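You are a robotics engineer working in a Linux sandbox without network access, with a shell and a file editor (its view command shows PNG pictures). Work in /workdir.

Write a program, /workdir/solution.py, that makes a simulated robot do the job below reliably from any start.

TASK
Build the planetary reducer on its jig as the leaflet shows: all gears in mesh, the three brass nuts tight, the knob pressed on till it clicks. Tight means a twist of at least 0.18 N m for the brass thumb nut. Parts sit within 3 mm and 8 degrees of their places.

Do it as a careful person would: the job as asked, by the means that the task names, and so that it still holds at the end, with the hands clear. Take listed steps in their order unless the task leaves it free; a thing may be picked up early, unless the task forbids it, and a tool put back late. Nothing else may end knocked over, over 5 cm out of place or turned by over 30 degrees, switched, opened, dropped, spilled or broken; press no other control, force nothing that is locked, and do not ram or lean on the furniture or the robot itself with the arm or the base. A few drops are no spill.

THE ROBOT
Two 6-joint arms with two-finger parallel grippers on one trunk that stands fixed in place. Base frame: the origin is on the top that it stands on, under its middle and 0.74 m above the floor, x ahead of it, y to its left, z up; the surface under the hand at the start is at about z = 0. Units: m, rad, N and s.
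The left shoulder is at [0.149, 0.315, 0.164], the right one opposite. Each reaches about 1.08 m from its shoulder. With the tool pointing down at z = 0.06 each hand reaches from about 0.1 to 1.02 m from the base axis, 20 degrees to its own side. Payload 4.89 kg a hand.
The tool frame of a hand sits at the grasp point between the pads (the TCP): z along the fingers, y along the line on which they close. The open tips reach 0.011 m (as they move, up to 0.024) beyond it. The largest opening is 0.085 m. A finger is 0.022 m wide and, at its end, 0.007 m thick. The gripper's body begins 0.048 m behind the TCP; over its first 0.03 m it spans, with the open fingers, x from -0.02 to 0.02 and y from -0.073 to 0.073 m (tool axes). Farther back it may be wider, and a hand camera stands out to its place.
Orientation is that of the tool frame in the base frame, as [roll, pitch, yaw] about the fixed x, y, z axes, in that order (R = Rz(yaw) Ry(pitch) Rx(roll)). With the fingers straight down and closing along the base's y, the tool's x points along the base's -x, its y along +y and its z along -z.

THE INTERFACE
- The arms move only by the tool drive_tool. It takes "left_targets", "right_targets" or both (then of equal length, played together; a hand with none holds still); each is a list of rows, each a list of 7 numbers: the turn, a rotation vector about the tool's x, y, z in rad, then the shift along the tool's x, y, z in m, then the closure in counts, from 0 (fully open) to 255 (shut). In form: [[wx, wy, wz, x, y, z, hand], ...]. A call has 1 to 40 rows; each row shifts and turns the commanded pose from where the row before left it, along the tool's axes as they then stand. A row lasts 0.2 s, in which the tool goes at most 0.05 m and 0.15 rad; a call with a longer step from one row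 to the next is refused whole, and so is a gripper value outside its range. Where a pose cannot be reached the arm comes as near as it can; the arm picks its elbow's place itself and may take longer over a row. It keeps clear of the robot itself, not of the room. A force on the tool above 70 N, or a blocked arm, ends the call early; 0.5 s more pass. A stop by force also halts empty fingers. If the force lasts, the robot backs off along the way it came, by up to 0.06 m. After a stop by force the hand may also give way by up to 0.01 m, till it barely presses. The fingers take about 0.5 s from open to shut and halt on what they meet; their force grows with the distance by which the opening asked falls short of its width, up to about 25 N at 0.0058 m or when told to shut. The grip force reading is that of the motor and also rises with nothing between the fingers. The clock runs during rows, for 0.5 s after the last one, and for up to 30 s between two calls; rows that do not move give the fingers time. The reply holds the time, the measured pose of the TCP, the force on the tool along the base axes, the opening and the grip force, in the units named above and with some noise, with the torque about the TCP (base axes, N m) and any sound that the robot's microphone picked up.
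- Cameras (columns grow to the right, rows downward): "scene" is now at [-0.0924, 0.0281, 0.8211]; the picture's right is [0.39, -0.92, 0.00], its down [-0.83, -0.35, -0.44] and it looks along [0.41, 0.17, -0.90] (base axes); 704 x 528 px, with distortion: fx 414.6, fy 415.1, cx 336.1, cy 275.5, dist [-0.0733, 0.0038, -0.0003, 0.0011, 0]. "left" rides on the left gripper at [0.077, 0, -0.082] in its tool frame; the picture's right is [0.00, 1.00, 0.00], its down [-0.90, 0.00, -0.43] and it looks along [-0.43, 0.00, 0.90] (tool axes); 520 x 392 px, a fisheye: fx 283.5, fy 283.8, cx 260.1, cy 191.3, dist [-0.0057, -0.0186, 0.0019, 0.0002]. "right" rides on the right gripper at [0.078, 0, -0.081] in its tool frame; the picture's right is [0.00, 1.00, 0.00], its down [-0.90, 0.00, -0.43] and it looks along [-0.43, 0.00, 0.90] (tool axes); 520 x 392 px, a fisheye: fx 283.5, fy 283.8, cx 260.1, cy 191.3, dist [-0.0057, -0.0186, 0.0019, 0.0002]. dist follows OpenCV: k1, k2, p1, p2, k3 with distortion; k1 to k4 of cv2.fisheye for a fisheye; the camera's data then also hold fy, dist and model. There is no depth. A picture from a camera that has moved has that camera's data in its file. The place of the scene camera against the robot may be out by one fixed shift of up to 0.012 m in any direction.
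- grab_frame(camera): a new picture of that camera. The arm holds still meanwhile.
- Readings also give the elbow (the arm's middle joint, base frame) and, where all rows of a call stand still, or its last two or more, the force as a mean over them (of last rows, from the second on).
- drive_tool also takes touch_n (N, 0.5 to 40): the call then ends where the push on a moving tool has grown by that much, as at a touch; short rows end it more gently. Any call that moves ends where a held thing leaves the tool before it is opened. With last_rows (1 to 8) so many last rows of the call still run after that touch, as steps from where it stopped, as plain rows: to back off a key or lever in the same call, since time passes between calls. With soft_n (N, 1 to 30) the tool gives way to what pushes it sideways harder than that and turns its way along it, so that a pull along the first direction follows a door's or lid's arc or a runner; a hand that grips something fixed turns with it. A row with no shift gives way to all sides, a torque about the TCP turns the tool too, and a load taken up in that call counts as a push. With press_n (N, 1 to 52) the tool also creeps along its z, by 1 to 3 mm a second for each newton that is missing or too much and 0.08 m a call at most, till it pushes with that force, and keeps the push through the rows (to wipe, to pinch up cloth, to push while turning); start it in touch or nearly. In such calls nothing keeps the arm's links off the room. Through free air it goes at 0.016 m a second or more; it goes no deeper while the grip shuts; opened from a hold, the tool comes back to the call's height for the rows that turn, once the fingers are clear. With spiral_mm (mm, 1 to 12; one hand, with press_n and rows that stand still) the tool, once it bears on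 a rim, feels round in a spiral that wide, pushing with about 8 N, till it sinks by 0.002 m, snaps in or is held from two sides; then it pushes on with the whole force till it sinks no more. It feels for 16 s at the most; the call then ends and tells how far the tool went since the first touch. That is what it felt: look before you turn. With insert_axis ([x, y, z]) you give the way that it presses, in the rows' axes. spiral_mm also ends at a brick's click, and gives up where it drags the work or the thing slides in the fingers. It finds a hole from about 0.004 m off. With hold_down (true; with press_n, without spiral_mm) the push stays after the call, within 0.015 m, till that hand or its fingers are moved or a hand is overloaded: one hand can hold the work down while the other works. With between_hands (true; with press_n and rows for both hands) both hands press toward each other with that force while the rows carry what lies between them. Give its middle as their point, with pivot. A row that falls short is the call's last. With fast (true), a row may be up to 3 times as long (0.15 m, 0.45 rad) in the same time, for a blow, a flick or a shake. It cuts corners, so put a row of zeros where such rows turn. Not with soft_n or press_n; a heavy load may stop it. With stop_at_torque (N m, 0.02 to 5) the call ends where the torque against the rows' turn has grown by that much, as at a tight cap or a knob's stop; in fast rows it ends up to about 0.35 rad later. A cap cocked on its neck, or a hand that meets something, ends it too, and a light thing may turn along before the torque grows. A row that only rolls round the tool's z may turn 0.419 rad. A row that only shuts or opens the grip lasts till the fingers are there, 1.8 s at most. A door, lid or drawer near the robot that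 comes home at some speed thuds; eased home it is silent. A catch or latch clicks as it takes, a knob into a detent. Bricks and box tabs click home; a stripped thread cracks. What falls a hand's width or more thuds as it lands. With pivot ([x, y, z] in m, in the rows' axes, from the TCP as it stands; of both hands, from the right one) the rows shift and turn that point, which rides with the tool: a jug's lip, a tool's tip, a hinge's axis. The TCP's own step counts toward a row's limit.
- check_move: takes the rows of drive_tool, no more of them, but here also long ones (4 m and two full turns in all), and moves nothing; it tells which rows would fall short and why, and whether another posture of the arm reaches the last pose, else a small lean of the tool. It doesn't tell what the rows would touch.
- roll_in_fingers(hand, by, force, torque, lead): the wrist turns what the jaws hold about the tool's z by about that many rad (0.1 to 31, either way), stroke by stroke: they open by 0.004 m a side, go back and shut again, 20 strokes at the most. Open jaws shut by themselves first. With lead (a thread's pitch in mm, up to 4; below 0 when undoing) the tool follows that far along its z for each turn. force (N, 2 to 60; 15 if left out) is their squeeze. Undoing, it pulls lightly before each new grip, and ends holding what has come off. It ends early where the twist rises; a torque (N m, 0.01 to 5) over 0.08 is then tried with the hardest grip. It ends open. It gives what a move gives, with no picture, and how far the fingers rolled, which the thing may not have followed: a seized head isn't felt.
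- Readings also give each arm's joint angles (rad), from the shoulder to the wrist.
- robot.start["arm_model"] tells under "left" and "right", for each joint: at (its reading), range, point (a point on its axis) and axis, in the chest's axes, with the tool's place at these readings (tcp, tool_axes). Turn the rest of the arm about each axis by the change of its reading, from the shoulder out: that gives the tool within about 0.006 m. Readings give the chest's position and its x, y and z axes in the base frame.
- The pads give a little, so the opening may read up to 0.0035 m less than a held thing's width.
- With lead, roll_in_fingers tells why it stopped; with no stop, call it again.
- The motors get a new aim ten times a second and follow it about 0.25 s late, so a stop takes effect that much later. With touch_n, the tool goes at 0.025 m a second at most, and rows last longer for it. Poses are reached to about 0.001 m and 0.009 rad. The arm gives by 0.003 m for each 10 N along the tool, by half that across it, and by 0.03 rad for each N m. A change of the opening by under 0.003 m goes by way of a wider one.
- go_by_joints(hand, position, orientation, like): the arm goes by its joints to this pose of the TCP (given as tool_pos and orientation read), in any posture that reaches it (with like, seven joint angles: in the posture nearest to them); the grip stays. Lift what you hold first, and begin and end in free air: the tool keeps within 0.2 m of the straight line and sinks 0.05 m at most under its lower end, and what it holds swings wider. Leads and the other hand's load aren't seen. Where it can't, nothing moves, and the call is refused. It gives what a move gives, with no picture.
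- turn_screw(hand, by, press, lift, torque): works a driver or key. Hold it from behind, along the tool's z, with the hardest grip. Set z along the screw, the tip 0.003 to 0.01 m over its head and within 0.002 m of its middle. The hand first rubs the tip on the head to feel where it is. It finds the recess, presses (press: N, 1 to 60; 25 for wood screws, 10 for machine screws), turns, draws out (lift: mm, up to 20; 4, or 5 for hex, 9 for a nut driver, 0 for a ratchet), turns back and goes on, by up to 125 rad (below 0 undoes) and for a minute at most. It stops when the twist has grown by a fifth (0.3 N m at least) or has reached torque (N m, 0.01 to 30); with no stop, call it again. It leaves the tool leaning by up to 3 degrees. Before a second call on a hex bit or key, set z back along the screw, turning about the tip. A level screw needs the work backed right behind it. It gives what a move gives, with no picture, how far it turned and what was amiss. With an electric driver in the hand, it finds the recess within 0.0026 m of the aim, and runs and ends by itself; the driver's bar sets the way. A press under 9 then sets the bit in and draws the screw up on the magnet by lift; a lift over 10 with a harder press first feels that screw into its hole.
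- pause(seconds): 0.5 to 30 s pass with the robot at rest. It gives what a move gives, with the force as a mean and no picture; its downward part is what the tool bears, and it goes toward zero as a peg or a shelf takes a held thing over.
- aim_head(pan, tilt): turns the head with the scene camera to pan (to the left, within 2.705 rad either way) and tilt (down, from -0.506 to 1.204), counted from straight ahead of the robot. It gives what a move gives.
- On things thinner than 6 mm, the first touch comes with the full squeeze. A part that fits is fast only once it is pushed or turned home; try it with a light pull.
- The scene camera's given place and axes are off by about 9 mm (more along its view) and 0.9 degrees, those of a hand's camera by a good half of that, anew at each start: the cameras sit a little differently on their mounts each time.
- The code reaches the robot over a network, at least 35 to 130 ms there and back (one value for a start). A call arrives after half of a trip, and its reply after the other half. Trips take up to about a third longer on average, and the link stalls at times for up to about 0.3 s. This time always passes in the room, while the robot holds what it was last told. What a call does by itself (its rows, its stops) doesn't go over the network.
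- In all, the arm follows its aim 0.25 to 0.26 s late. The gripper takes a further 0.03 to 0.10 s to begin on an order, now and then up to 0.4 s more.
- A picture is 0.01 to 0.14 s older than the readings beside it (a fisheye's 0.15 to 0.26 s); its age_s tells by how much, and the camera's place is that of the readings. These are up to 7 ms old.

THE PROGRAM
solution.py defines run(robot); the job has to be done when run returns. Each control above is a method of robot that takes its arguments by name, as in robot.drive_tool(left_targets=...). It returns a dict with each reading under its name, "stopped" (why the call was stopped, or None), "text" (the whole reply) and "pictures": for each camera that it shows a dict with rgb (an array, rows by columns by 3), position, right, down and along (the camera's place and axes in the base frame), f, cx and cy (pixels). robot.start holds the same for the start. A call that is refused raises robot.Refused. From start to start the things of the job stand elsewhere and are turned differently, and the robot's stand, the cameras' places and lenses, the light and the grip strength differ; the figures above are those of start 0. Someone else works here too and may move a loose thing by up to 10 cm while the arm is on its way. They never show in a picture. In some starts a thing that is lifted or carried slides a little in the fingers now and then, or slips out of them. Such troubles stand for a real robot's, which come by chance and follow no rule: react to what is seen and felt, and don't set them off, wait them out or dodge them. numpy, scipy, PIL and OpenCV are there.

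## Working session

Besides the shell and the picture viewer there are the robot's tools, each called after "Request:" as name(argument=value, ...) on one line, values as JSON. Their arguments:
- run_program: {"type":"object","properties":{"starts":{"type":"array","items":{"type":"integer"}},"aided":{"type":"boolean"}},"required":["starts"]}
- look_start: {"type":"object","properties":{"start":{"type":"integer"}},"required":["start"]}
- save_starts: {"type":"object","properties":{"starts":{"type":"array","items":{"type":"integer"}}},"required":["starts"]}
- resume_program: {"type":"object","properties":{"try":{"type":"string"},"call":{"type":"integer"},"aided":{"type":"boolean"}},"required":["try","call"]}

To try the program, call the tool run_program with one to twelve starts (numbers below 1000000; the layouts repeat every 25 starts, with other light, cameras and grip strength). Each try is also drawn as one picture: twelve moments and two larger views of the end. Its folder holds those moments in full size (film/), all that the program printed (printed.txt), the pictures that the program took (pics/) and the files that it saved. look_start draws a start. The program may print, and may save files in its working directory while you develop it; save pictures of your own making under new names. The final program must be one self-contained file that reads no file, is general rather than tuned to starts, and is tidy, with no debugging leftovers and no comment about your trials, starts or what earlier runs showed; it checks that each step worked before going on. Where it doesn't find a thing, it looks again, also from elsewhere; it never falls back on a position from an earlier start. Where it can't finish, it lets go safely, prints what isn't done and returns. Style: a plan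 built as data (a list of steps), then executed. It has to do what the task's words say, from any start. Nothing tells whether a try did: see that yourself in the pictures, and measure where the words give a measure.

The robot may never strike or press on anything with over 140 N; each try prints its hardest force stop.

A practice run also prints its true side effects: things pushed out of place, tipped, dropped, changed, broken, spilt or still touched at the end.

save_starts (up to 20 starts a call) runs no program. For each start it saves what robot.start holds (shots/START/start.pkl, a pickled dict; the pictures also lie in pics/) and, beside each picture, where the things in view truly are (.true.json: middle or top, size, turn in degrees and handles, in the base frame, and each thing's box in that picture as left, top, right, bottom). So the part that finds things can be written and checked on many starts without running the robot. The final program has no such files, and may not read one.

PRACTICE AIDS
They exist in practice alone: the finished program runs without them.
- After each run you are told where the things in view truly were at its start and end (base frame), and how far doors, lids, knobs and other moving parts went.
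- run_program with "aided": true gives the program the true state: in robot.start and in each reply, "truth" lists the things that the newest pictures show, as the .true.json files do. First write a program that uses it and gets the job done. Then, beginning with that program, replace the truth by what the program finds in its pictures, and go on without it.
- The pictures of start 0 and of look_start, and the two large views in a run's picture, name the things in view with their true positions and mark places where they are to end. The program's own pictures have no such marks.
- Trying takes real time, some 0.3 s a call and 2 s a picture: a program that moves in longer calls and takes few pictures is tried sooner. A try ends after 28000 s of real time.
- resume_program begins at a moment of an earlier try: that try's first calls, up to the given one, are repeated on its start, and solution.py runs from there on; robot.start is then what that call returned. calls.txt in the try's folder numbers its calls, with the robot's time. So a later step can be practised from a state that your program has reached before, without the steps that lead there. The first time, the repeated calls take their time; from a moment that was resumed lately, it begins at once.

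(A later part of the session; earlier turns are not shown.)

```bash
cd /workdir && wc -l dev/src/*.py dev/*.py && cat dev/build.sh && cat dev/harness.py && cat dev/t_run.py
```

```text
   105 dev/src/0_head.py
   134 dev/src/1_shapes.py
   188 dev/src/2_vision.py
   128 dev/src/3_robot.py
   132 dev/src/3a_spotting.py
   162 dev/src/4_bench.py
   224 dev/src/5_arm.py
   157 dev/src/6_scout.py
   190 dev/src/7_handle.py
   197 dev/src/8_build.py
    39 dev/ba0.py
    45 dev/base.py
    43 dev/cam.py
    19 dev/e1.py
    35 dev/e2.py
    21 dev/e3.py
    37 dev/e4.py
    45 dev/harness.py
   120 dev/lib.py
    23 dev/mock.py
    14 dev/mont.py
    11 dev/plot.py
    17 dev/t_close.py
    16 dev/t_collect.py
    13 dev/t_noise.py
    22 dev/t_run.py
    43 dev/tn.py
  2180 total
#!/bin/bash
# build.sh [tail.py [state file]]
cd /workdir/dev
if [ -z "$1" ]; then cat src/*.py | grep -v '# DEV$' > ../solution.py; else
cat src/*.py harness.py "$1" > ../solution.py
if [ -n "$2" ]; then echo "STATE = '$(tail -1 ../runs/$2)'" >> ../solution.py; echo "resume at call $(head -1 ../runs/$2)"; fi; fi
python3 -m py_compile ../solution.py && wc -l ../solution.py; rm -rf ../__pycache__


# ======== DEV HARNESS
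import pickle, io, zlib, base64, time, traceback
STATE, T0, LIMIT = None, time.time(), 1500
class Logged:
    def __init__(s, robot, n0=0):
        s._r, s.start, s.Refused, s.n, s.log, s.t = robot, robot.start, robot.Refused, n0, open('log.txt', 'w'), 0
    def __getattr__(s, name):
        f = getattr(s._r, name)
        def call(**kw):
            if time.time() - T0 > LIMIT: raise SystemExit('dev time limit')
            r = f(**kw); s.n += 1; s.t = r.get('time', s.t)
            o = {k: (len(v) if 'targets' in k else v) for k, v in kw.items()}
            h = 'left' if 'left_targets' in kw or kw.get('hand') == 'left' or kw.get('camera') == 'left' else 'right'
            if name == 'grab_frame':
                s.log.write(f'{s.n} pic {h}\n'); return r
            extra = [l for l in r['text'].split('\n') if not l.startswith(('left_', 'right_', 'time', 'chest', 'head')) and 'joints allow' not in l]
            extra = [l.split('; the commanded')[0].replace('the force on the tool changed by as much as was asked', 'touch').replace(' (right hand)', '') for l in extra]
            s.log.write(f"{s.n} t{r.get('time')} {name if name != 'drive_tool' else ''} {o} p{np.round(np.array(r[h+'_tool_pos'])*1000,1).tolist()} o{np.round(np.degrees(r[h+'_orientation']),1).tolist()} F{r.get(h+'_mean force', r[h+'_wrist_force'])} T{r[h+'_wrist_torque']} w{r[h+'_grip_width']} {' / '.join(extra)}\n".replace('_targets', '').replace("'", '').replace(', ', ' ')); s.log.flush()
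            return r
        return call
def note(*a):
    ROBOT.log.write('   # ' + ' '.join(np.array2string(np.asarray(x, float), precision=4 if np.abs(x).max() < 0.9 and np.size(x) > 1 else 2, suppress_small=True) if isinstance(x, (float, np.floating, np.ndarray)) else str(x) for x in a) + '\n'); ROBOT.log.flush()
def checkpoint(obj, tag):
    class P(pickle.Pickler):
        def persistent_id(s, o):
            if o is ROBOT: return 'ROBOT'
            if isinstance(o, type) and globals().get(o.__name__) is o and o.__module__ == Pose.__module__: return o.__name__
            if isinstance(o, Shape): return 'shape:' + next(k for k in SHAPES if SHAPES[k] is o)
            if isinstance(o, View) or (isinstance(o, np.ndarray) and o.size > 100000 and o.dtype != bool): return 'None'
    obj[0].bench.tall_mask = obj[0].bench.tall < 0
    b = io.BytesIO(); P(b).dump((ROBOT.n, obj))
    open(f'state_{tag}.b64', 'w').write(str(ROBOT.n) + '\n' + base64.b64encode(zlib.compress(b.getvalue())).decode())
    note('checkpoint', tag, 'real', int(time.time() - T0))
def restore():
    class U(pickle.Unpickler):
        def persistent_load(s, k): return None if k == 'None' else SHAPES[k[6:]] if k.startswith('shape:') else globals()[k]
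    ROBOT.n, obj = U(io.BytesIO(zlib.decompress(base64.b64decode(STATE)))).load()
    b = obj[0].bench; b.tall = b.signed_distance(b.tall_mask); b.update()
    return obj
def begin(robot):
    global ROBOT
    ROBOT = Logged(robot)
    return ROBOT
UNTIL = 18
def run(robot):
    robot=begin(robot); seat=None
    if STATE: B,k0,*seat=restore(); seat=seat[0] if seat else None
    else: B=Builder(robot); B.survey(); k0=0
    if not hasattr(B.left,'lens'): B.left.lens=np.array([0.07639978998823271, -0.0005796594562839652, -0.08189967084591177]); B.right.lens=np.array([0.07740010493779026, 0.000201955694540068, -0.08069989448268522])
    for k,step in enumerate(PLAN[:UNTIL]):
        if k<k0: continue
        if not seat: checkpoint((B,k),str(k))
        note('STEP',k,step.kind)
        for attempt in range(3):
            try:
                if not seat: B.fetch(step); seat=B.present(step); checkpoint((B,k,seat),f'{k}p')
                seat=B.insert(step,seat); getattr(B,step.finish)(step,seat); break
            except Trouble as e:
                print(k,e); note('TROUBLE',e); seat=None
                if isinstance(e,Slipped): B.look_for_dropped(B.right)
                elif 'slid' in str(e): B.set_down(B.right)
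                elif B.held: B.right.look(); return
        else: return
        B.check(step,seat); seat=None
    checkpoint((B,UNTIL),str(UNTIL))
```

```bash
cd /workdir && cat dev/src/0_head.py dev/src/1_shapes.py dev/src/3_robot.py
```

```text
"""Builds the planetary reducer on its jig, in the leaflet's order.

The hand cameras survey the bench and are calibrated on the jig.  Every part is
located by fitting its outline to a close picture, measured again in the fingers
and put in under force guard.  Its height and a last picture show whether it sits.
Units are m, rad and N; places are in the base frame unless a name says otherwise.
"""
from collections import namedtuple
from dataclasses import dataclass
from functools import lru_cache

import cv2
import numpy as np
from scipy.optimize import least_squares
from scipy.spatial.transform import Rotation

TAU = 2 * np.pi
UP = np.array([0.0, 0.0, 1.0])


class Trouble(Exception):
    """Something did not go as planned; the step may be tried again."""


class Blocked(Trouble):
    """A move has no clear way, or was stopped on it."""


class Slipped(Trouble):
    """The part is no longer in the fingers."""


# ---------------------------------------------------------------- geometry

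def wrap(angle, period=TAU):
    return (angle + period / 2) % period - period / 2


def heading(angle):
    """Level unit vector, or vectors, at this angle from the base's x."""
    angle = np.asarray(angle, float)
    return np.stack([np.cos(angle), np.sin(angle), np.zeros_like(angle)], -1)


def turned(vector):
    return Rotation.from_rotvec(vector).as_matrix()


def pointing_down(yaw, lean=0.0):
    """Tool axes with the camera looking toward yaw and the fingers leaning that way."""
    return turned(yaw * UP) @ turned([0, -lean, 0]) @ np.diag([-1.0, 1.0, -1.0])


def norm(vectors):
    return np.linalg.norm(vectors, axis=-1)


@dataclass
class Pose:
    """A place p and axes R."""
    p: np.ndarray
    R: np.ndarray

    @staticmethod
    def level(x, y, z, yaw=0.0):
        return Pose(np.array([x, y, z], float), turned(yaw * UP))

    @property
    def yaw(self):
        return np.arctan2(self.R[1, 0], self.R[0, 0])

    @property
    def tilt(self):
        return np.arccos(min(1.0, abs(self.R[2, 2])))

    def __matmul__(self, other):
        return Pose(self.p + self.R @ other.p, self.R @ other.R)

    def inverse(self):
        return Pose(-self.R.T @ self.p, self.R.T)

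    def apply(self, points):
        return np.asarray(points) @ self.R.T + self.p

    def shifted(self, by):
        return Pose(self.p + by, self.R)

    def at_height(self, z):
        return self.shifted((z - self.p[2]) * UP)

    def spun(self, angle, about=None):
        """Turned about the upright line through a point, or through its own place."""
        about = self.p if about is None else about
        spin = turned(angle * UP)
        return Pose(about + spin @ (self.p - about), spin @ self.R)


def line(start, end, step=0.03, turn=0.13):
    """Evenly spaced poses on the straight way to end, without start."""
    spin = Rotation.from_matrix(start.R.T @ end.R).as_rotvec()
    count = int(np.ceil(max(norm(end.p - start.p) / step, norm(spin) / turn, 1e-9)))
    return [Pose(start.p + (end.p - start.p) * s, start.R @ turned(spin * s))
            for s in np.arange(1, count + 1) / count]


# ---------------------------------------------------------------- the kit

STUD_RADIUS, PIN_RADIUS = 0.052, 0.024
STUD_TOP, JIG_TOP = 0.085, 0.014
MAT = 0.002  # the bench's mat hides this much of what stands on it
JIG_MIDDLE, JIG_HALF = np.array([0.0039, 0.0]), np.array([0.066, 0.068])
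THIRDS = np.arange(3) * TAU / 3
TOOTH, RING_TOOTH = TAU / 12, TAU / 36


def resampled(polygon, spacing=0.0008):
    closed = np.vstack([polygon, polygon[:1]])
    run = np.concatenate([[0], np.cumsum(norm(np.diff(closed, axis=0)))])
    at = np.linspace(0, run[-1], int(run[-1] / spacing), endpoint=False)
    return np.stack([np.interp(at, run, closed[:, i]) for i in (0, 1)], -1)


def circle(radius, centre=(0, 0)):
    return np.asarray(centre)[:2] + radius * heading(np.linspace(0, TAU, 180, endpoint=False))[:, :2]


def toothed(count, flank):
    """Outline with a tooth along x; flank lists (radius, half width) from root to tip."""
    side = [(r, half / r) for r, half in flank]
    tooth = [(r, -a) for r, a in side] + side[::-1]
    return np.array([r * heading(a + k * TAU / count)[:2] for k in range(count) for r, a in tooth])


def rounded_plate(middle, half, radius):
    corners = middle + np.array([[1, 1], [-1, 1], [-1, -1], [1, -1]]) * (half - radius)
    return np.vstack([circle(radius, corner)[45 * k:45 * k + 45] for k, corner in enumerate(corners)])


def eared():
    """The round outline with three ears, one along x, that housing, rings and cover share."""
    end = [STUD_RADIUS, 0] + 0.008 * heading(np.linspace(-1.38, 1.38, 25))[:, :2]
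    third = np.vstack([end, 0.044 * heading(np.linspace(0.225, TAU / 3 - 0.225, 60))[:, :2]])
    return np.vstack([third @ turned(a * UP)[:2, :2].T for a in THIRDS])


class Shape:
    """A solid of upright prisms (bottom, top, outline, holes) and the edges it shows.

    posts are round prisms (centre, radius, bottom, top) whose sides count as edges too.
    period is the turn after which the solid looks the same; 0 for a round one.
    """
    CELL = 0.00025

    def __init__(self, prisms, posts=(), period=0.0):
        self.posts, self.period = posts, period
        prisms = list(prisms) + [(z0, z1, circle(r, c), []) for c, r, z0, z1 in posts]
        self.height = max(prism[1] for prism in prisms)
        self.radius = max(norm(prism[2]).max() for prism in prisms)
        self.middle = int(self.radius / self.CELL) + 4
        size = (2 * self.middle + 1,) * 2
        self.floor, self.roof = np.full(size, np.inf), np.full(size, -np.inf)
        rims = []
        for z0, z1, outline, holes in prisms:
            contours = [outline] + [hole[::-1] for hole in holes]
            cells = [np.round((c / self.CELL + self.middle) * 16).astype(np.int32) for c in contours]
            inside = cv2.fillPoly(np.zeros(size, np.uint8), cells, 1, shift=4) > 0
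            self.floor[inside] = np.minimum(self.floor[inside], z0)
            self.roof[inside] = np.maximum(self.roof[inside], z1)
            for contour in contours:
                points = resampled(contour, 0.0006 + self.radius / 80)
                along = np.roll(points, -1, 0) - np.roll(points, 1, 0)
                along /= norm(along)[:, None]
                for z, other in ((z1, z0), (z0, z1)):
                    rims.append(np.column_stack([points, np.full(len(points), z), along,
                                                 np.full(len(points), other - z)]))
        self.rims = np.vstack(rims)

    def covers(self, points, eye):
        """Which points the solid hides from the eye (both in its own frame)."""
        rays = eye - points
        reach = np.minimum((self.height - points[:, 2]) / np.maximum(rays[:, 2], 1e-6), 1.0)
        shares = np.linspace(0.01, 1, 12 + int(self.height / 0.003))[:, None, None]
        way = points + shares * rays * reach[:, None]
        cells = np.clip(np.round(way[..., :2] / self.CELL).astype(int) + self.middle, 0, 2 * self.middle)
        column, row, z = cells[..., 0], cells[..., 1], way[..., 2]
        return ((self.floor[row, column] < z) & (z < self.roof[row, column] - 1e-5)).any(0)

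    def edges(self, eye):
        """Points and directions of the edges seen from the eye, and which are outlines."""
        points, wall = self.rims[:, :3], self.rims[:, 5]
        along = np.column_stack([self.rims[:, 3:5], np.zeros(len(wall))])
        outward = np.cross(along, UP)
        rays = eye - points
        wall_seen = (outward * rays).sum(1) * np.abs(wall) / (rays * rays).sum(1)
        outline = (wall_seen < 0) == (wall < 0)
        keep = outline | (wall_seen > 0.014)
        found = [(points[keep], along[keep], outward[keep], outline[keep])]
        for centre, radius, z0, z1 in self.posts:
            across = np.cross(eye - centre, UP)
            across /= norm(across) + 1e-9
            axis = centre + np.arange(z0 + 0.001, z1 - 0.001, 0.001)[:, None] * UP
            ones = np.ones((len(axis), 1))
            found += [(axis + radius * out, ones * UP, ones * out, ones[:, 0] > 0) for out in (across, -across)]
        points, along, outward, outline = (np.concatenate(column) for column in zip(*found))
        seen = ~self.covers(points + 0.0004 * outward, eye)
        return points[seen], along[seen], outline[seen]


def make_shapes():
    centre = np.zeros(3)
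    studs, pins = STUD_RADIUS * heading(THIRDS), PIN_RADIUS * heading(THIRDS)
    ear_holes = [circle(0.0033, stud) for stud in studs]
    teeth = toothed(12, [(0.0099, 0.00185), (0.0116, 0.00155), (0.0133, 0.0008)])
    gaps = toothed(36, [(0.0345, 0.00223), (0.038, 0.00076)]) @ turned(RING_TOOTH / 2 * UP)[:2, :2]

    def carrier(disc, below):
        top = disc + 0.0052
        posts = [(pin, 0.0039, top, top + 0.0098) for pin in pins] + [(centre, 0.0026, top, top + 0.006)]
        return Shape([(disc, top, circle(0.0292), []), (0, disc, below, [])], posts, TAU / 3)

    return {
        "jig": Shape([(0, JIG_TOP, rounded_plate(JIG_MIDDLE, JIG_HALF, 0.008), [circle(0.012)])],
                     [(stud, 0.0027, JIG_TOP, STUD_TOP) for stud in studs], TAU),
        "housing": Shape([(0, 0.017, eared(), ear_holes + [circle(0.037)]), (0, 0.005, circle(0.04), [circle(0.0104)]),
                          (0, 0.0102, circle(0.0209), [circle(0.0163)])], period=TAU / 3),
        "ring": Shape([(0, 0.019, eared(), ear_holes + [gaps])], period=TAU / 3),
        "cover": Shape([(0, 0.008, eared(), ear_holes + [circle(0.0055)])], period=TAU / 3),
        "bearing": Shape([(0, 0.013, circle(0.016), [circle(0.0075)]),
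                          (0.013, 0.01301, circle(0.0134), [circle(0.0101)])]),
        "planet": Shape([(0, 0.012, teeth, [circle(0.0041)])], period=TOOTH),
        "sun": Shape([(0, 0.012, teeth, [])], [(centre, 0.005, 0.012, 0.023), (centre, 0.0039, 0.023, 0.0322)], TOOTH),
        "output carrier": carrier(0.022, circle(0.0074)),
        "middle carrier": carrier(0.0138, teeth),
        "nut": Shape([(0.0058, 0.0153, circle(0.0128), [circle(0.0031)]), (0, 0.0058, circle(0.006), [])]),
        "knob": Shape([(0, 0.0155, circle(0.0149), []), (0.0155, 0.017, circle(0.0135), [])]),
    }


SHAPES = make_shapes()
# ---------------------------------------------------------------- the robot's body

OPEN = 0.0853
CAMERA_IN_TOOL = np.array([0.078, 0.0, -0.081])
CAMERA_PITCH = 0.443
SHOULDER_Z, UPPER_ARM, FOREARM = 0.164, 0.425, 0.392
SIDE_OFFSET, WRIST_LINK, HAND_LENGTH = 0.134, 0.1, 0.242


def tip_reach(width):
    """How far the fingertips stand beyond the TCP at this opening."""
    link = 0.05715
    return 0.0243 - link + np.sqrt(link ** 2 - (width / 2 - 0.0059) ** 2)


def hand_balls(width):
    """Balls (x, y, z, radius; tool frame) that fill the fingers, gripper and camera."""
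    pad, tip = width / 2, tip_reach(width)
    finger = [(x, pad + 0.0035, tip - 0.0035, 0.0035) for x in (-0.008, 0, 0.008)]
    finger += [(x, pad + 0.007, tip - back, 0.007)
               for x in (-0.0045, 0.0045) for back in (0.013, 0.024, 0.035)]
    finger += [(x, pad + 0.013, tip - 0.049, 0.012) for x in (-0.007, 0.007)]
    finger += [(0, pad + 0.025, tip - 0.060, 0.0135), (0, 0.045 + width / 6, -0.064, 0.0145)]
    finger += [(x, 0.021, -0.062, 0.014) for x in (-0.007, 0.007)]
    body = [(0, 0, -0.066, 0.018), (0, 0, -0.100, 0.04), (0, 0, -0.135, 0.04),
            (0.050, 0, -0.112, 0.018), (0.086, 0, -0.100, 0.023)]
    return np.array(finger + [(x, -y, z, r) for x, y, z, r in finger] + body)


def rod_balls(start, end, radius, count):
    """A row of balls for each pair of end points."""
    shares = np.linspace(0, 1, count)[:, None]
    centres = np.asarray(start)[..., None, :] * (1 - shares) + np.asarray(end)[..., None, :] * shares
    return np.concatenate([centres, np.full(centres.shape[:-1] + (1,), radius)], -1)


def ball_gaps(some, others):
    """For each of some balls, its gap to the nearest of the others."""
    a, b = some[..., :3], others[..., :3]
    squares = ((a * a).sum(-1)[..., :, None] + (b * b).sum(-1)[..., None, :]
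               - 2 * a @ np.swapaxes(b, -1, -2))
    return (np.sqrt(np.maximum(squares, 0)) - others[..., None, :, 3]).min(-1) - some[..., 3]


class Chain:
    """Kinematics of one arm, in the posture it starts in; the left mirrors the right."""

    def __init__(self, model):
        self.base = np.array([*model["point"][0][:2], 0.0])
        self.mirror = np.array([1.0, np.sign(model["axis"][0][2]), 1.0])
        self.low, self.high = np.delete(np.array(model["range"]), 2, axis=0).T

    def _links(self, q):
        ahead, side = heading(q[:, 0]), heading(q[:, 0] + TAU / 4)

        def in_plane(angle):
            return ahead * np.sin(angle)[:, None] + UP * np.cos(angle)[:, None]

        pitch = q[:, 1] + q[:, 2] - q[:, 3]
        link = in_plane(pitch + TAU / 4)
        z = -in_plane(pitch) * np.sin(q[:, 4:5]) + side * np.cos(q[:, 4:5])
        x = -link * np.cos(q[:, 5:]) - np.cross(z, link) * np.sin(q[:, 5:])
        shoulder = np.zeros_like(ahead) + SHOULDER_Z * UP
        elbow = shoulder + UPPER_ARM * in_plane(q[:, 1])
        wrist = elbow + FOREARM * in_plane(q[:, 1] + q[:, 2])
        points = [self.base + v * self.mirror for v in (shoulder, elbow, wrist)]
        return points + [v * self.mirror for v in (side, link, x, z)]

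    def forward(self, q):
        """TCP places and axes for rows of joint angles."""
        _, _, wrist, side, link, x, z = self._links(q)
        places = wrist + SIDE_OFFSET * side + WRIST_LINK * link + HAND_LENGTH * z
        return places, np.stack([x, np.cross(z, x), z], -1)

    def poses(self, q):
        return [Pose(p, R) for p, R in zip(*self.forward(q))]

    def inverse(self, poses):
        """Rows of joint angles for the poses, or None if one is out of reach."""
        x, z = (np.array([pose.R[:, i] for pose in poses]) * self.mirror for i in (0, 2))
        hand = (np.array([pose.p for pose in poses]) - self.base) * self.mirror - HAND_LENGTH * z
        radius = norm(hand[:, :2])
        if radius.min() < SIDE_OFFSET + 0.02:
            return None
        pan = wrap(np.arctan2(hand[:, 1], hand[:, 0]) - np.arcsin(SIDE_OFFSET / radius))
        ahead, side = heading(pan), heading(pan + TAU / 4)
        link = np.cross(z, side)
        link /= norm(link)[:, None]
        wrist = hand - WRIST_LINK * link
        out, rise = (wrist * ahead).sum(1), wrist[:, 2] - SHOULDER_Z
        bend = (out ** 2 + rise ** 2 - UPPER_ARM ** 2 - FOREARM ** 2) / (2 * UPPER_ARM * FOREARM)
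        if bend.max() > np.cos(0.3):
            return None
        elbow = np.arccos(np.maximum(bend, -1))
        lift = np.arctan2(out, rise) - np.arctan2(FOREARM * np.sin(elbow), UPPER_ARM + FOREARM * bend)
        pitch = np.arctan2(-link[:, 2], (link * ahead).sum(1))
        roll = np.arctan2(-(x * np.cross(z, link)).sum(1), -(x * link).sum(1))
        q = np.stack([pan, lift, elbow, lift + elbow - pitch, np.arccos((z * side).sum(1)), roll], 1)
        within = (q > self.low + 0.05).all() and (q < self.high - 0.05).all()
        return q if within and np.abs(np.diff(q, axis=0)).max(initial=0) < 1 else None

    def balls(self, q, width):
        """Balls that fill the trunk end, the outer links and the hand, for each row of q."""
        shoulder, elbow, wrist, side, link, _, z = self._links(q)
        bend = wrist + SIDE_OFFSET * side
        inner = [rod_balls(shoulder - 0.16 * UP, shoulder - 0.15 * UP, 0.076, 1),
                 rod_balls(shoulder - 0.11 * UP, shoulder, 0.062, 4),
                 rod_balls(shoulder + 0.05 * side, shoulder + 0.15 * side, 0.062, 3),
                 rod_balls(shoulder + 0.138 * side, elbow + 0.138 * side, 0.052, 9)]
        outer = [rod_balls(elbow + 0.01 * side, elbow + 0.15 * side, 0.06, 4),
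                 rod_balls(elbow + 0.007 * side, wrist + 0.007 * side, 0.042, 10),
                 rod_balls(wrist - 0.01 * side, bend, 0.043, 5)]
        head = [rod_balls(bend - 0.02 * link, bend + WRIST_LINK * link, 0.043, 4),
                rod_balls(bend + WRIST_LINK * link - 0.02 * z, bend + WRIST_LINK * link + 0.08 * z, 0.043, 4)]
        hand = self.carried(q, hand_balls(width))
        return np.concatenate(inner, 1), np.concatenate(outer, 1), np.concatenate(head + [hand], 1)

    def carried(self, q, balls):
        """Balls given in the tool frame, as they lie for each row of q."""
        places, axes = self.forward(q)
        centres = places[:, None] + balls[:, :3] @ np.swapaxes(axes, 1, 2)
        return np.concatenate([centres, np.broadcast_to(balls[:, 3:], centres.shape[:2] + (1,))], -1)


MAST = np.concatenate(
    [rod_balls([0, 0, 0.08], [-0.1, 0, 0.8], 0.026, 24), [[-0.15, 0, 0.83, 0.13], [0, 0, 0.03, 0.04]],
     np.column_stack([0.035 * heading(np.arange(12) * TAU / 12) + 0.012 * UP, np.full(12, 0.017)])]
    + [rod_balls([-0.09, y, 0.066], [0.064, y, 0.066], 0.012, 12) for y in (-0.015, 0, 0.015)])
```

```bash
cd /workdir && cat dev/src/4_bench.py dev/src/5_arm.py
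```

```text
# ---------------------------------------------------------------- the bench

@dataclass(eq=False)
class Part:
    """A loose part as last seen on the bench; known once its outline was fitted from close by."""
    kind: str
    pose: Pose
    merit: float = 1.0
    known: bool = False

    @property
    def middle(self):
        return self.pose.apply(SHAPES[self.kind].height / 2 * UP)

    @property
    def face(self):
        return FACES["nut" if self.kind == "sun" else self.kind]

    @property
    def may_be(self):
        return [self.kind] if self.known else [self.kind, *ALIKE.get(self.kind, ())]

    def columns(self):
        """Upright cylinders (x, y, radius, top) that hold it."""
        shape = SHAPES[self.kind]
        if self.pose.tilt > 0.1:
            return [(*self.middle[:2], shape.radius + 0.004, self.middle[2] + shape.radius)]
        if shape.radius < STUD_RADIUS or not self.known:
            return [(*self.pose.p[:2], shape.radius, shape.height)]
        ears = self.pose.apply(STUD_RADIUS * heading(THIRDS))
        return [(*self.pose.p[:2], 0.044, shape.height)] + [(*ear[:2], 0.009, shape.height) for ear in ears]


class Bench:
    """What is known of the bench: where it is bare, its walls, the jig and the loose parts."""
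    LOW_THING, TALL_THING, LEAFLET_SLOPE, OWN_ROOM = 0.05, 0.26, 1.7, 0.33

    def __init__(self, walls, feet):
        self.walls, self.feet = walls, feet
        self.jig, self.mapped = None, False
        self.stack_top = JIG_TOP
        self.forget()

    def forget(self):
        self.bare = np.zeros(GRID.shape[:2], bool)
        self.parts = []
        self.update()

    def sure_parts(self):
        return [part for part in self.parts if part.merit > SURE]

    def jig_gap(self, points):
        """Level distance from the jig's plate; below 0 over it."""
        beyond = np.abs(self.jig.inverse().apply(points)[..., :2] - JIG_MIDDLE) - JIG_HALF
        return norm(np.maximum(beyond, 0)) + np.minimum(beyond.max(-1), 0)

    def take_in(self, view):
        """Adds what a picture shows and drops the parts that it shows to be gone."""
        plan = Plan(view)
        if self.jig is not None:
            plan.seen &= ~plan.outline(self.jig.p, 0.064, self.stack_top)
            for z in (0, JIG_TOP):
                plan.seen &= self.jig_gap(plan.points + (plan.eye - plan.points) * z / plan.eye[2]) > 0.002
        bare = cv2.erode(plan.bare.astype(np.uint8), np.ones((2, 2))) > 0
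        self.bare[plan.window] |= bare & (self.tall[plan.window] > 0) if self.mapped else bare
        for part in list(self.parts):
            colour, _, outer, height = part.face
            cells = plan.outline(part.middle, outer, height, height)
            if cells.any() and plan.seen[cells].mean() > 0.8 and has_colour(plan.colours, colour)[cells].mean() < 0.2:
                self.parts.remove(part)
        for finder in (plan.spot, plan.patches):
            for kind in list(FACES)[self.jig is not None:]:
                for place, merit in finder(kind):
                    self.note(Part(kind, Pose.level(*place), merit))
        self.update()

    def note(self, new):
        """Lists a sighting, unless a likelier or larger part stands in its place."""
        def rank(part):
            return part.merit > SURE, part.face[2], part.merit

        if ball_gaps(np.array([[*new.pose.p, 0]]), self.feet)[0] < 0.015:
            return
        rivals = [part for part in self.parts
                  if norm((part.middle - new.middle)[:2]) < 0.9 * max(part.face[2], new.face[2]) + 0.008]
        if new.merit <= SURE:
            rivals = [part for part in rivals if part.merit > SURE or part.kind == new.kind]
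        if not any(rank(part) > rank(new) or part.known for part in rivals):
            self.parts = [part for part in self.parts if part not in rivals] + [new]

    def confirm(self, part):
        """Lists a part whose outline was fitted, in the place of all sightings there."""
        reach = max(0.02, 0.8 * part.face[2])
        self.parts = [other for other in self.parts if norm((other.middle - part.middle)[:2]) > reach] + [part]
        self.update()

    def cells(self, points):
        cells = np.clip(np.round((points[..., :2] - CORNER) / CELL).astype(int), 0, np.array(self.bare.shape) - 1)
        return cells[..., 0], cells[..., 1]

    def tall_gap(self, points):
        return self.tall[self.cells(points)]

    def signed_distance(self, taken):
        inside, outside = (cv2.distanceTransform(m.astype(np.uint8), cv2.DIST_L2, 5) for m in (taken, ~taken))
        return np.clip((outside - inside) * CELL, -1, 1)

    def paint(self, cells, part, value):
        """Sets the cells under and just round a part."""
        shape = SHAPES[part.kind]
        row, column = np.round((part.middle[:2] - CORNER) / CELL).astype(int).tolist()
        cv2.circle(cells.view(np.uint8), (column, row), int((shape.radius + 0.004 + 0.2 * shape.height) / CELL), value, -1)

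    def take_away(self, part):
        self.parts.remove(part)
        self.paint(self.bare, part, 1)
        self.update()

    def update(self):
        """Whatever is neither bare bench nor a known thing counts as an obstacle.

        Once the bench is mapped the walls and the tall things stay, for a low view can see under them.
        """
        unknown = cv2.morphologyEx((~self.bare).astype(np.uint8), cv2.MORPH_CLOSE, np.ones((3, 3)))
        for part in self.sure_parts():
            self.paint(unknown, part, 0)
        if self.jig is not None:
            unknown[self.jig_gap(GRID) < 0.008] = 0
        self.unknown = cv2.morphologyEx(unknown, cv2.MORPH_OPEN, np.ones((5, 5))) > 0
        self.low = self.signed_distance(self.unknown)
        if self.mapped:
            return
        for axis in (0, 1):
            wide = np.flatnonzero(self.bare.sum(1 - axis) * CELL > 0.08)
            if len(wide):
                self.walls[axis] = max(self.walls[axis], CORNER[axis] + wide[-1] * CELL - 0.02)
        broad = cv2.morphologyEx(unknown, cv2.MORPH_CLOSE, np.ones((9, 9)))
        broad = cv2.morphologyEx(broad, cv2.MORPH_OPEN, np.ones((55, 55)))
        broad[GRID[..., 0] < self.OWN_ROOM] = 0
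        self.tall = self.signed_distance(broad > 0)

    def gaps(self, balls, ignore=None):
        """Each ball's gap to the nearest thing.  Broad obstacles may lean back like the leaflet.

        ignore is a part, or the jig for what is stacked on it.
        """
        centres, z = balls[..., :3], balls[..., 2]
        low, tall = self.low[self.cells(centres)], self.tall_gap(centres)
        gaps = [(self.walls - centres[..., :2]).min(-1), np.maximum(low, z - self.LOW_THING),
                np.maximum((z + self.LEAFLET_SLOPE * tall) / np.hypot(1, self.LEAFLET_SLOPE), z - self.TALL_THING)]
        columns = [column for part in self.sure_parts() if part is not ignore for column in part.columns()]
        if self.jig is not None:
            gaps.append(np.maximum(self.jig_gap(centres), z - JIG_TOP))
            columns += [(*stud[:2], 0.003, STUD_TOP) for stud in self.jig.apply(STUD_RADIUS * heading(THIRDS))]
            if ignore is not self.jig:
                columns.append((*self.jig.p[:2], 0.065, self.stack_top))
        for x, y, radius, top in columns:
            aside, above = np.hypot(centres[..., 0] - x, centres[..., 1] - y) - radius, z - top
            gaps.append(np.where((aside > 0) & (above > 0), np.hypot(aside, above), np.maximum(aside, above)))
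        return np.min(gaps, axis=0) - balls[..., 3]
# ---------------------------------------------------------------- moving an arm

ROBOT_GAP, TRAVEL_GAP = 0.012, 0.012
NOTCH = 0.001  # the arm comes to rest only at whole steps of this
STEADY = {"soft_n": 20}  # yielding rows keep to their line more closely than plain ones
PARKED = [np.array([[pan, -0.2, 0.75, 0.55, TAU / 4, 0.0]]) for pan in (-0.4, 0.2, -1.0, -1.6, -2.2, -2.8)]


class Arm:
    """One arm: aim is the commanded pose of its TCP, at the measured one."""

    def __init__(self, robot, name):
        self.robot, self.name = robot, name
        self.chain = Chain(robot.start["arm_model"][name])
        self.other = self.bench = None
        self.mount, self.calibrated = np.zeros(6), False
        self.opening = OPEN
        self.cargo = np.zeros((0, 4))
        self.read(robot.start)
        self.aim = self.at
        self.lens = self.at.inverse().apply(robot.start["pictures"][name]["position"])

    def read(self, reply):
        def value(key):
            return np.array(reply[f"{self.name}_{key}"], float)

        self.at = Pose(value("tool_pos"), Rotation.from_euler("xyz", value("orientation")).as_matrix())
        self.q = np.delete(value("joint angles"), 2)[None]
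        self.force, self.torque = value("wrist_force"), value("wrist_torque")
        self.width = float(value("grip_width"))
        self.said = reply["text"]

    def balls(self, q=None):
        return np.concatenate(self.chain.balls(self.q if q is None else q, self.width), 1)[0]

    def rows(self, poses):
        closure = float(np.clip(255 * (1 - self.opening / OPEN), 0, 255))
        steps = [before.inverse() @ after for before, after in zip([self.aim] + poses, poses)]
        return [[*Rotation.from_matrix(s.R).as_rotvec().tolist(), *s.p.tolist(), closure] for s in steps]

    def play(self, poses, **options):
        """Drives through the poses, one a row; tells whether a touch or a twist ended it."""
        for first in range(0, len(poses), 40):
            batch = poses[first:first + 40]
            try:
                reply = self.robot.drive_tool(**{f"{self.name}_targets": self.rows(batch)}, **options)
            except self.robot.Refused as refusal:
                raise Blocked(f"a move was refused: {refusal}") from refusal
            self.read(reply)
            stop = reply["stopped"]
            self.aim, short = batch[-1], norm(self.at.p - batch[-1].p) > 0.012
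            if stop or options or short:
                self.take_bearings()
            if stop and "left the tool" in stop:
                raise Slipped("the part slipped out of the fingers")
            if stop and ("passed its limit" in stop or "blocked" in stop or not options):
                self.aim = self.at
                raise Blocked(stop)
            if stop:
                return True
            if short and not options:
                raise Blocked("the arm fell short of its aim")
        return False

    def take_bearings(self):
        """Counts on from the measured place; the commanded axes stay while they agree with the measured."""
        turn = Rotation.from_matrix(self.aim.R.T @ self.at.R).magnitude()
        self.aim = Pose(self.at.p, self.aim.R if turn < 0.012 else self.at.R)

    def move(self, *goals, step=0.03, rest=0, **options):
        """Straight from goal to goal; rest adds rows that stand still."""
        poses = []
        for goal in goals:
            poses += line(poses[-1] if poses else self.aim, goal, step)
        return self.play(poses + poses[-1:] * rest, **options)

    def rest(self, rows=2, **options):
        return self.play([self.aim] * rows, **options)

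    def settle(self, goal, point=np.zeros(3), touch=6):
        """Closes in on the goal by the readings, till this point of the tool is where the goal puts it.

        Tells whether it got there without a touch.
        """
        self.take_bearings()
        for turn in range(3):
            off = goal.apply(point) - (self.at.R if turn else goal.R) @ point - self.at.p
            if turn and np.abs(off).max() < 0.62 * NOTCH:
                break
            end = Pose(self.at.p + np.round(off / NOTCH) * NOTCH, goal.R)
            if self.move(end, step=0.004, rest=1, touch_n=touch, **STEADY):
                return False
        return True

    def set_opening(self, width):
        self.opening = width
        self.rest(1)

    def rise(self, by):
        self.take_bearings()
        self.move(self.aim.shifted(by * UP), step=0.008, **STEADY)

    def look(self):
        """A picture, taken again if the arm had not come to rest."""
        for _ in range(3):
            picture = self.robot.grab_frame(camera=self.name)["pictures"][self.name]
            if norm(picture["position"] - self.at.apply(self.lens)) < 0.0005:
                break
            note("still moving", (picture["position"] - self.at.apply(self.lens)) * 1000)  # DEV
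            self.rest()
        balls = np.vstack([self.balls(), self.other.balls(), MAST])
        return View(picture, self.mount, self.at, balls)

    def viewpoint(self, target, yaw, lean, distance, below_middle=0.0):
        """The pose from which the camera sees the target at this distance."""
        axes = pointing_down(yaw, lean)
        pitch = CAMERA_PITCH + below_middle
        sight = np.array([-np.sin(pitch), 0, np.cos(pitch)])
        return Pose(target - axes @ (distance * sight + CAMERA_IN_TOOL), axes)

    def gaps(self, q, width=None, other_q=None, ignore=None):
        """Least gaps to the robot itself and to the things around, for each row of q."""
        inner, outer, hand = self.chain.balls(q, self.width if width is None else width)
        if ignore is None:
            hand = np.concatenate([hand, self.chain.carried(q, self.cargo)], 1)
        moving = np.concatenate([inner[:, 5:], outer, hand], 1)
        own = [ball_gaps(moving, np.vstack([self.other.balls(other_q), MAST])),
               ball_gaps(hand, inner), ball_gaps(hand[:, 8:], outer[:, :14]), ball_gaps(outer[:, 14:], inner)]
        around = self.bench.gaps(moving[:, 3:], ignore)
        return np.concatenate(own, 1).min(1), around.min(1)

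    def ways(self, goal):
        """Joint paths to the goal: up, across and down again, the simplest first."""
        def swing(start, end):
            places, axes = self.chain.forward(np.linspace(start, end, 20))
            turns = norm(Rotation.from_matrix(np.swapaxes(axes[:-1], 1, 2) @ axes[1:]).as_rotvec())
            rate = max(norm(np.diff(places, axis=0)).max() / 0.04, turns.max() / 0.135)
            return np.linspace(start, end, int(np.ceil(19 * rate)) + 2)[1:]

        chance = np.random.default_rng(0)
        for height in (0.0, 0.09, 0.12, 0.15, 0.19, 0.25, 0.33) + (0.2, 0.35) * 15:
            start, end = (pose.at_height(max(pose.p[2], height)) for pose in (self.aim, goal))
            rise = self.chain.inverse([self.aim] + line(self.aim, start))
            fall = self.chain.inverse([end] + line(end, goal))
            if rise is None or fall is None:
                continue
            across = swing(rise[-1], fall[0])
            if height in (0.2, 0.35):
                via = (rise[-1] + fall[0]) / 2 + chance.normal(size=6) * [0.3, 0.3, 0.3, 0.3, 0.1, 0.5]
                via = np.clip(via, self.chain.low + 0.3, self.chain.high - 0.3)
                across = np.vstack([swing(rise[-1], via), swing(via, fall[0])])
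            yield rise, across, fall

    def travel(self, goal, rest=0):
        """Goes to the goal by a way that keeps clear of everything."""
        for rise, across, fall in self.ways(goal):
            path = np.vstack([rise, across, fall])
            own, around = self.gaps(path)
            level = around[len(rise) - 1:len(rise) + len(across)]
            lowest = self.chain.carried(across, np.vstack([hand_balls(self.width), self.cargo]))
            if (own.min() > min(ROBOT_GAP - 0.002, own[0] - 0.002) and level.min() > TRAVEL_GAP
                    and (lowest[..., 2] - lowest[..., 3]).min() > Bench.LOW_THING
                    and around.min() > min(TRAVEL_GAP, around[0] - 0.002, max(around[-1] - 0.002, 0))):
                lift = [rise[1:], rise[-1:]] if len(rise) > 1 else []
                drop = [fall] if len(fall) > 1 else []
                poses = self.chain.poses(np.vstack(lift + [across] + drop))
                self.play(poses + poses[-1:] * rest)
                return
        raise Blocked(f"the {self.name} arm has no clear way to {np.round(goal.p, 3)}")

    def parking_places(self):
        """Upright postures that are clear of the room; where it stands now comes first."""
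        return [self.q] + [q for q in PARKED if self.gaps(q, other_q=PARKED[0])[1][0] > 0.03]

    def room_for(self, poses, width=None, ignore=None, least=0.0):
        """(gap to the robot, gap to things, posture of the other arm) for these poses, or None."""
        q = self.chain.inverse(poses)
        if q is None:
            return None
        best = None
        for parked in self.other.parking_places():
            own, around = (gap.min() for gap in self.gaps(q, width, parked, ignore))
            if around < least:
                return None
            if best is None or own > best[0] + 0.01:
                best = own, around, parked
            if own > 0.05:
                break
        return best if best[0] > ROBOT_GAP else None

    def park(self, q=PARKED[0]):
        if np.abs(q - self.q).max() > 0.05:
            self.travel(self.chain.poses(q)[0])

    def look_from(self, pose, sights=np.zeros((0, 3))):
        """A picture from this pose, or None if it cannot be reached or the robot hides the sights."""
        room = self.room_for([pose])
        if not room or room[1] < TRAVEL_GAP:
            return None
        body = np.vstack([self.balls(self.chain.inverse([pose])), self.other.balls(room[2]), MAST])
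        if np.sum(~in_sight(pose.apply(CAMERA_IN_TOOL), sights, body, 0.02)) > 0.2 * len(sights):
            return None
        try:
            self.make_room(room[2])
            self.travel(pose, rest=3)
        except Blocked:
            return None
        return self.look()

    def go(self, goal, then=(), ignore=None):
        """Travels to the goal, with the other arm out of the way of it and of the poses to follow."""
        room = self.room_for([goal, *then], ignore=ignore, least=-1)
        if not room:
            raise Blocked(f"the {self.name} arm has no room at {np.round(goal.p, 3)}")
        self.make_room(room[2])
        self.travel(goal, rest=3)

    def make_room(self, parked):
        """Has the other arm go to this posture, backing off first if it is in the way."""
        try:
            self.other.park(parked)
        except Blocked:
            self.park()
            self.other.park(parked)
```

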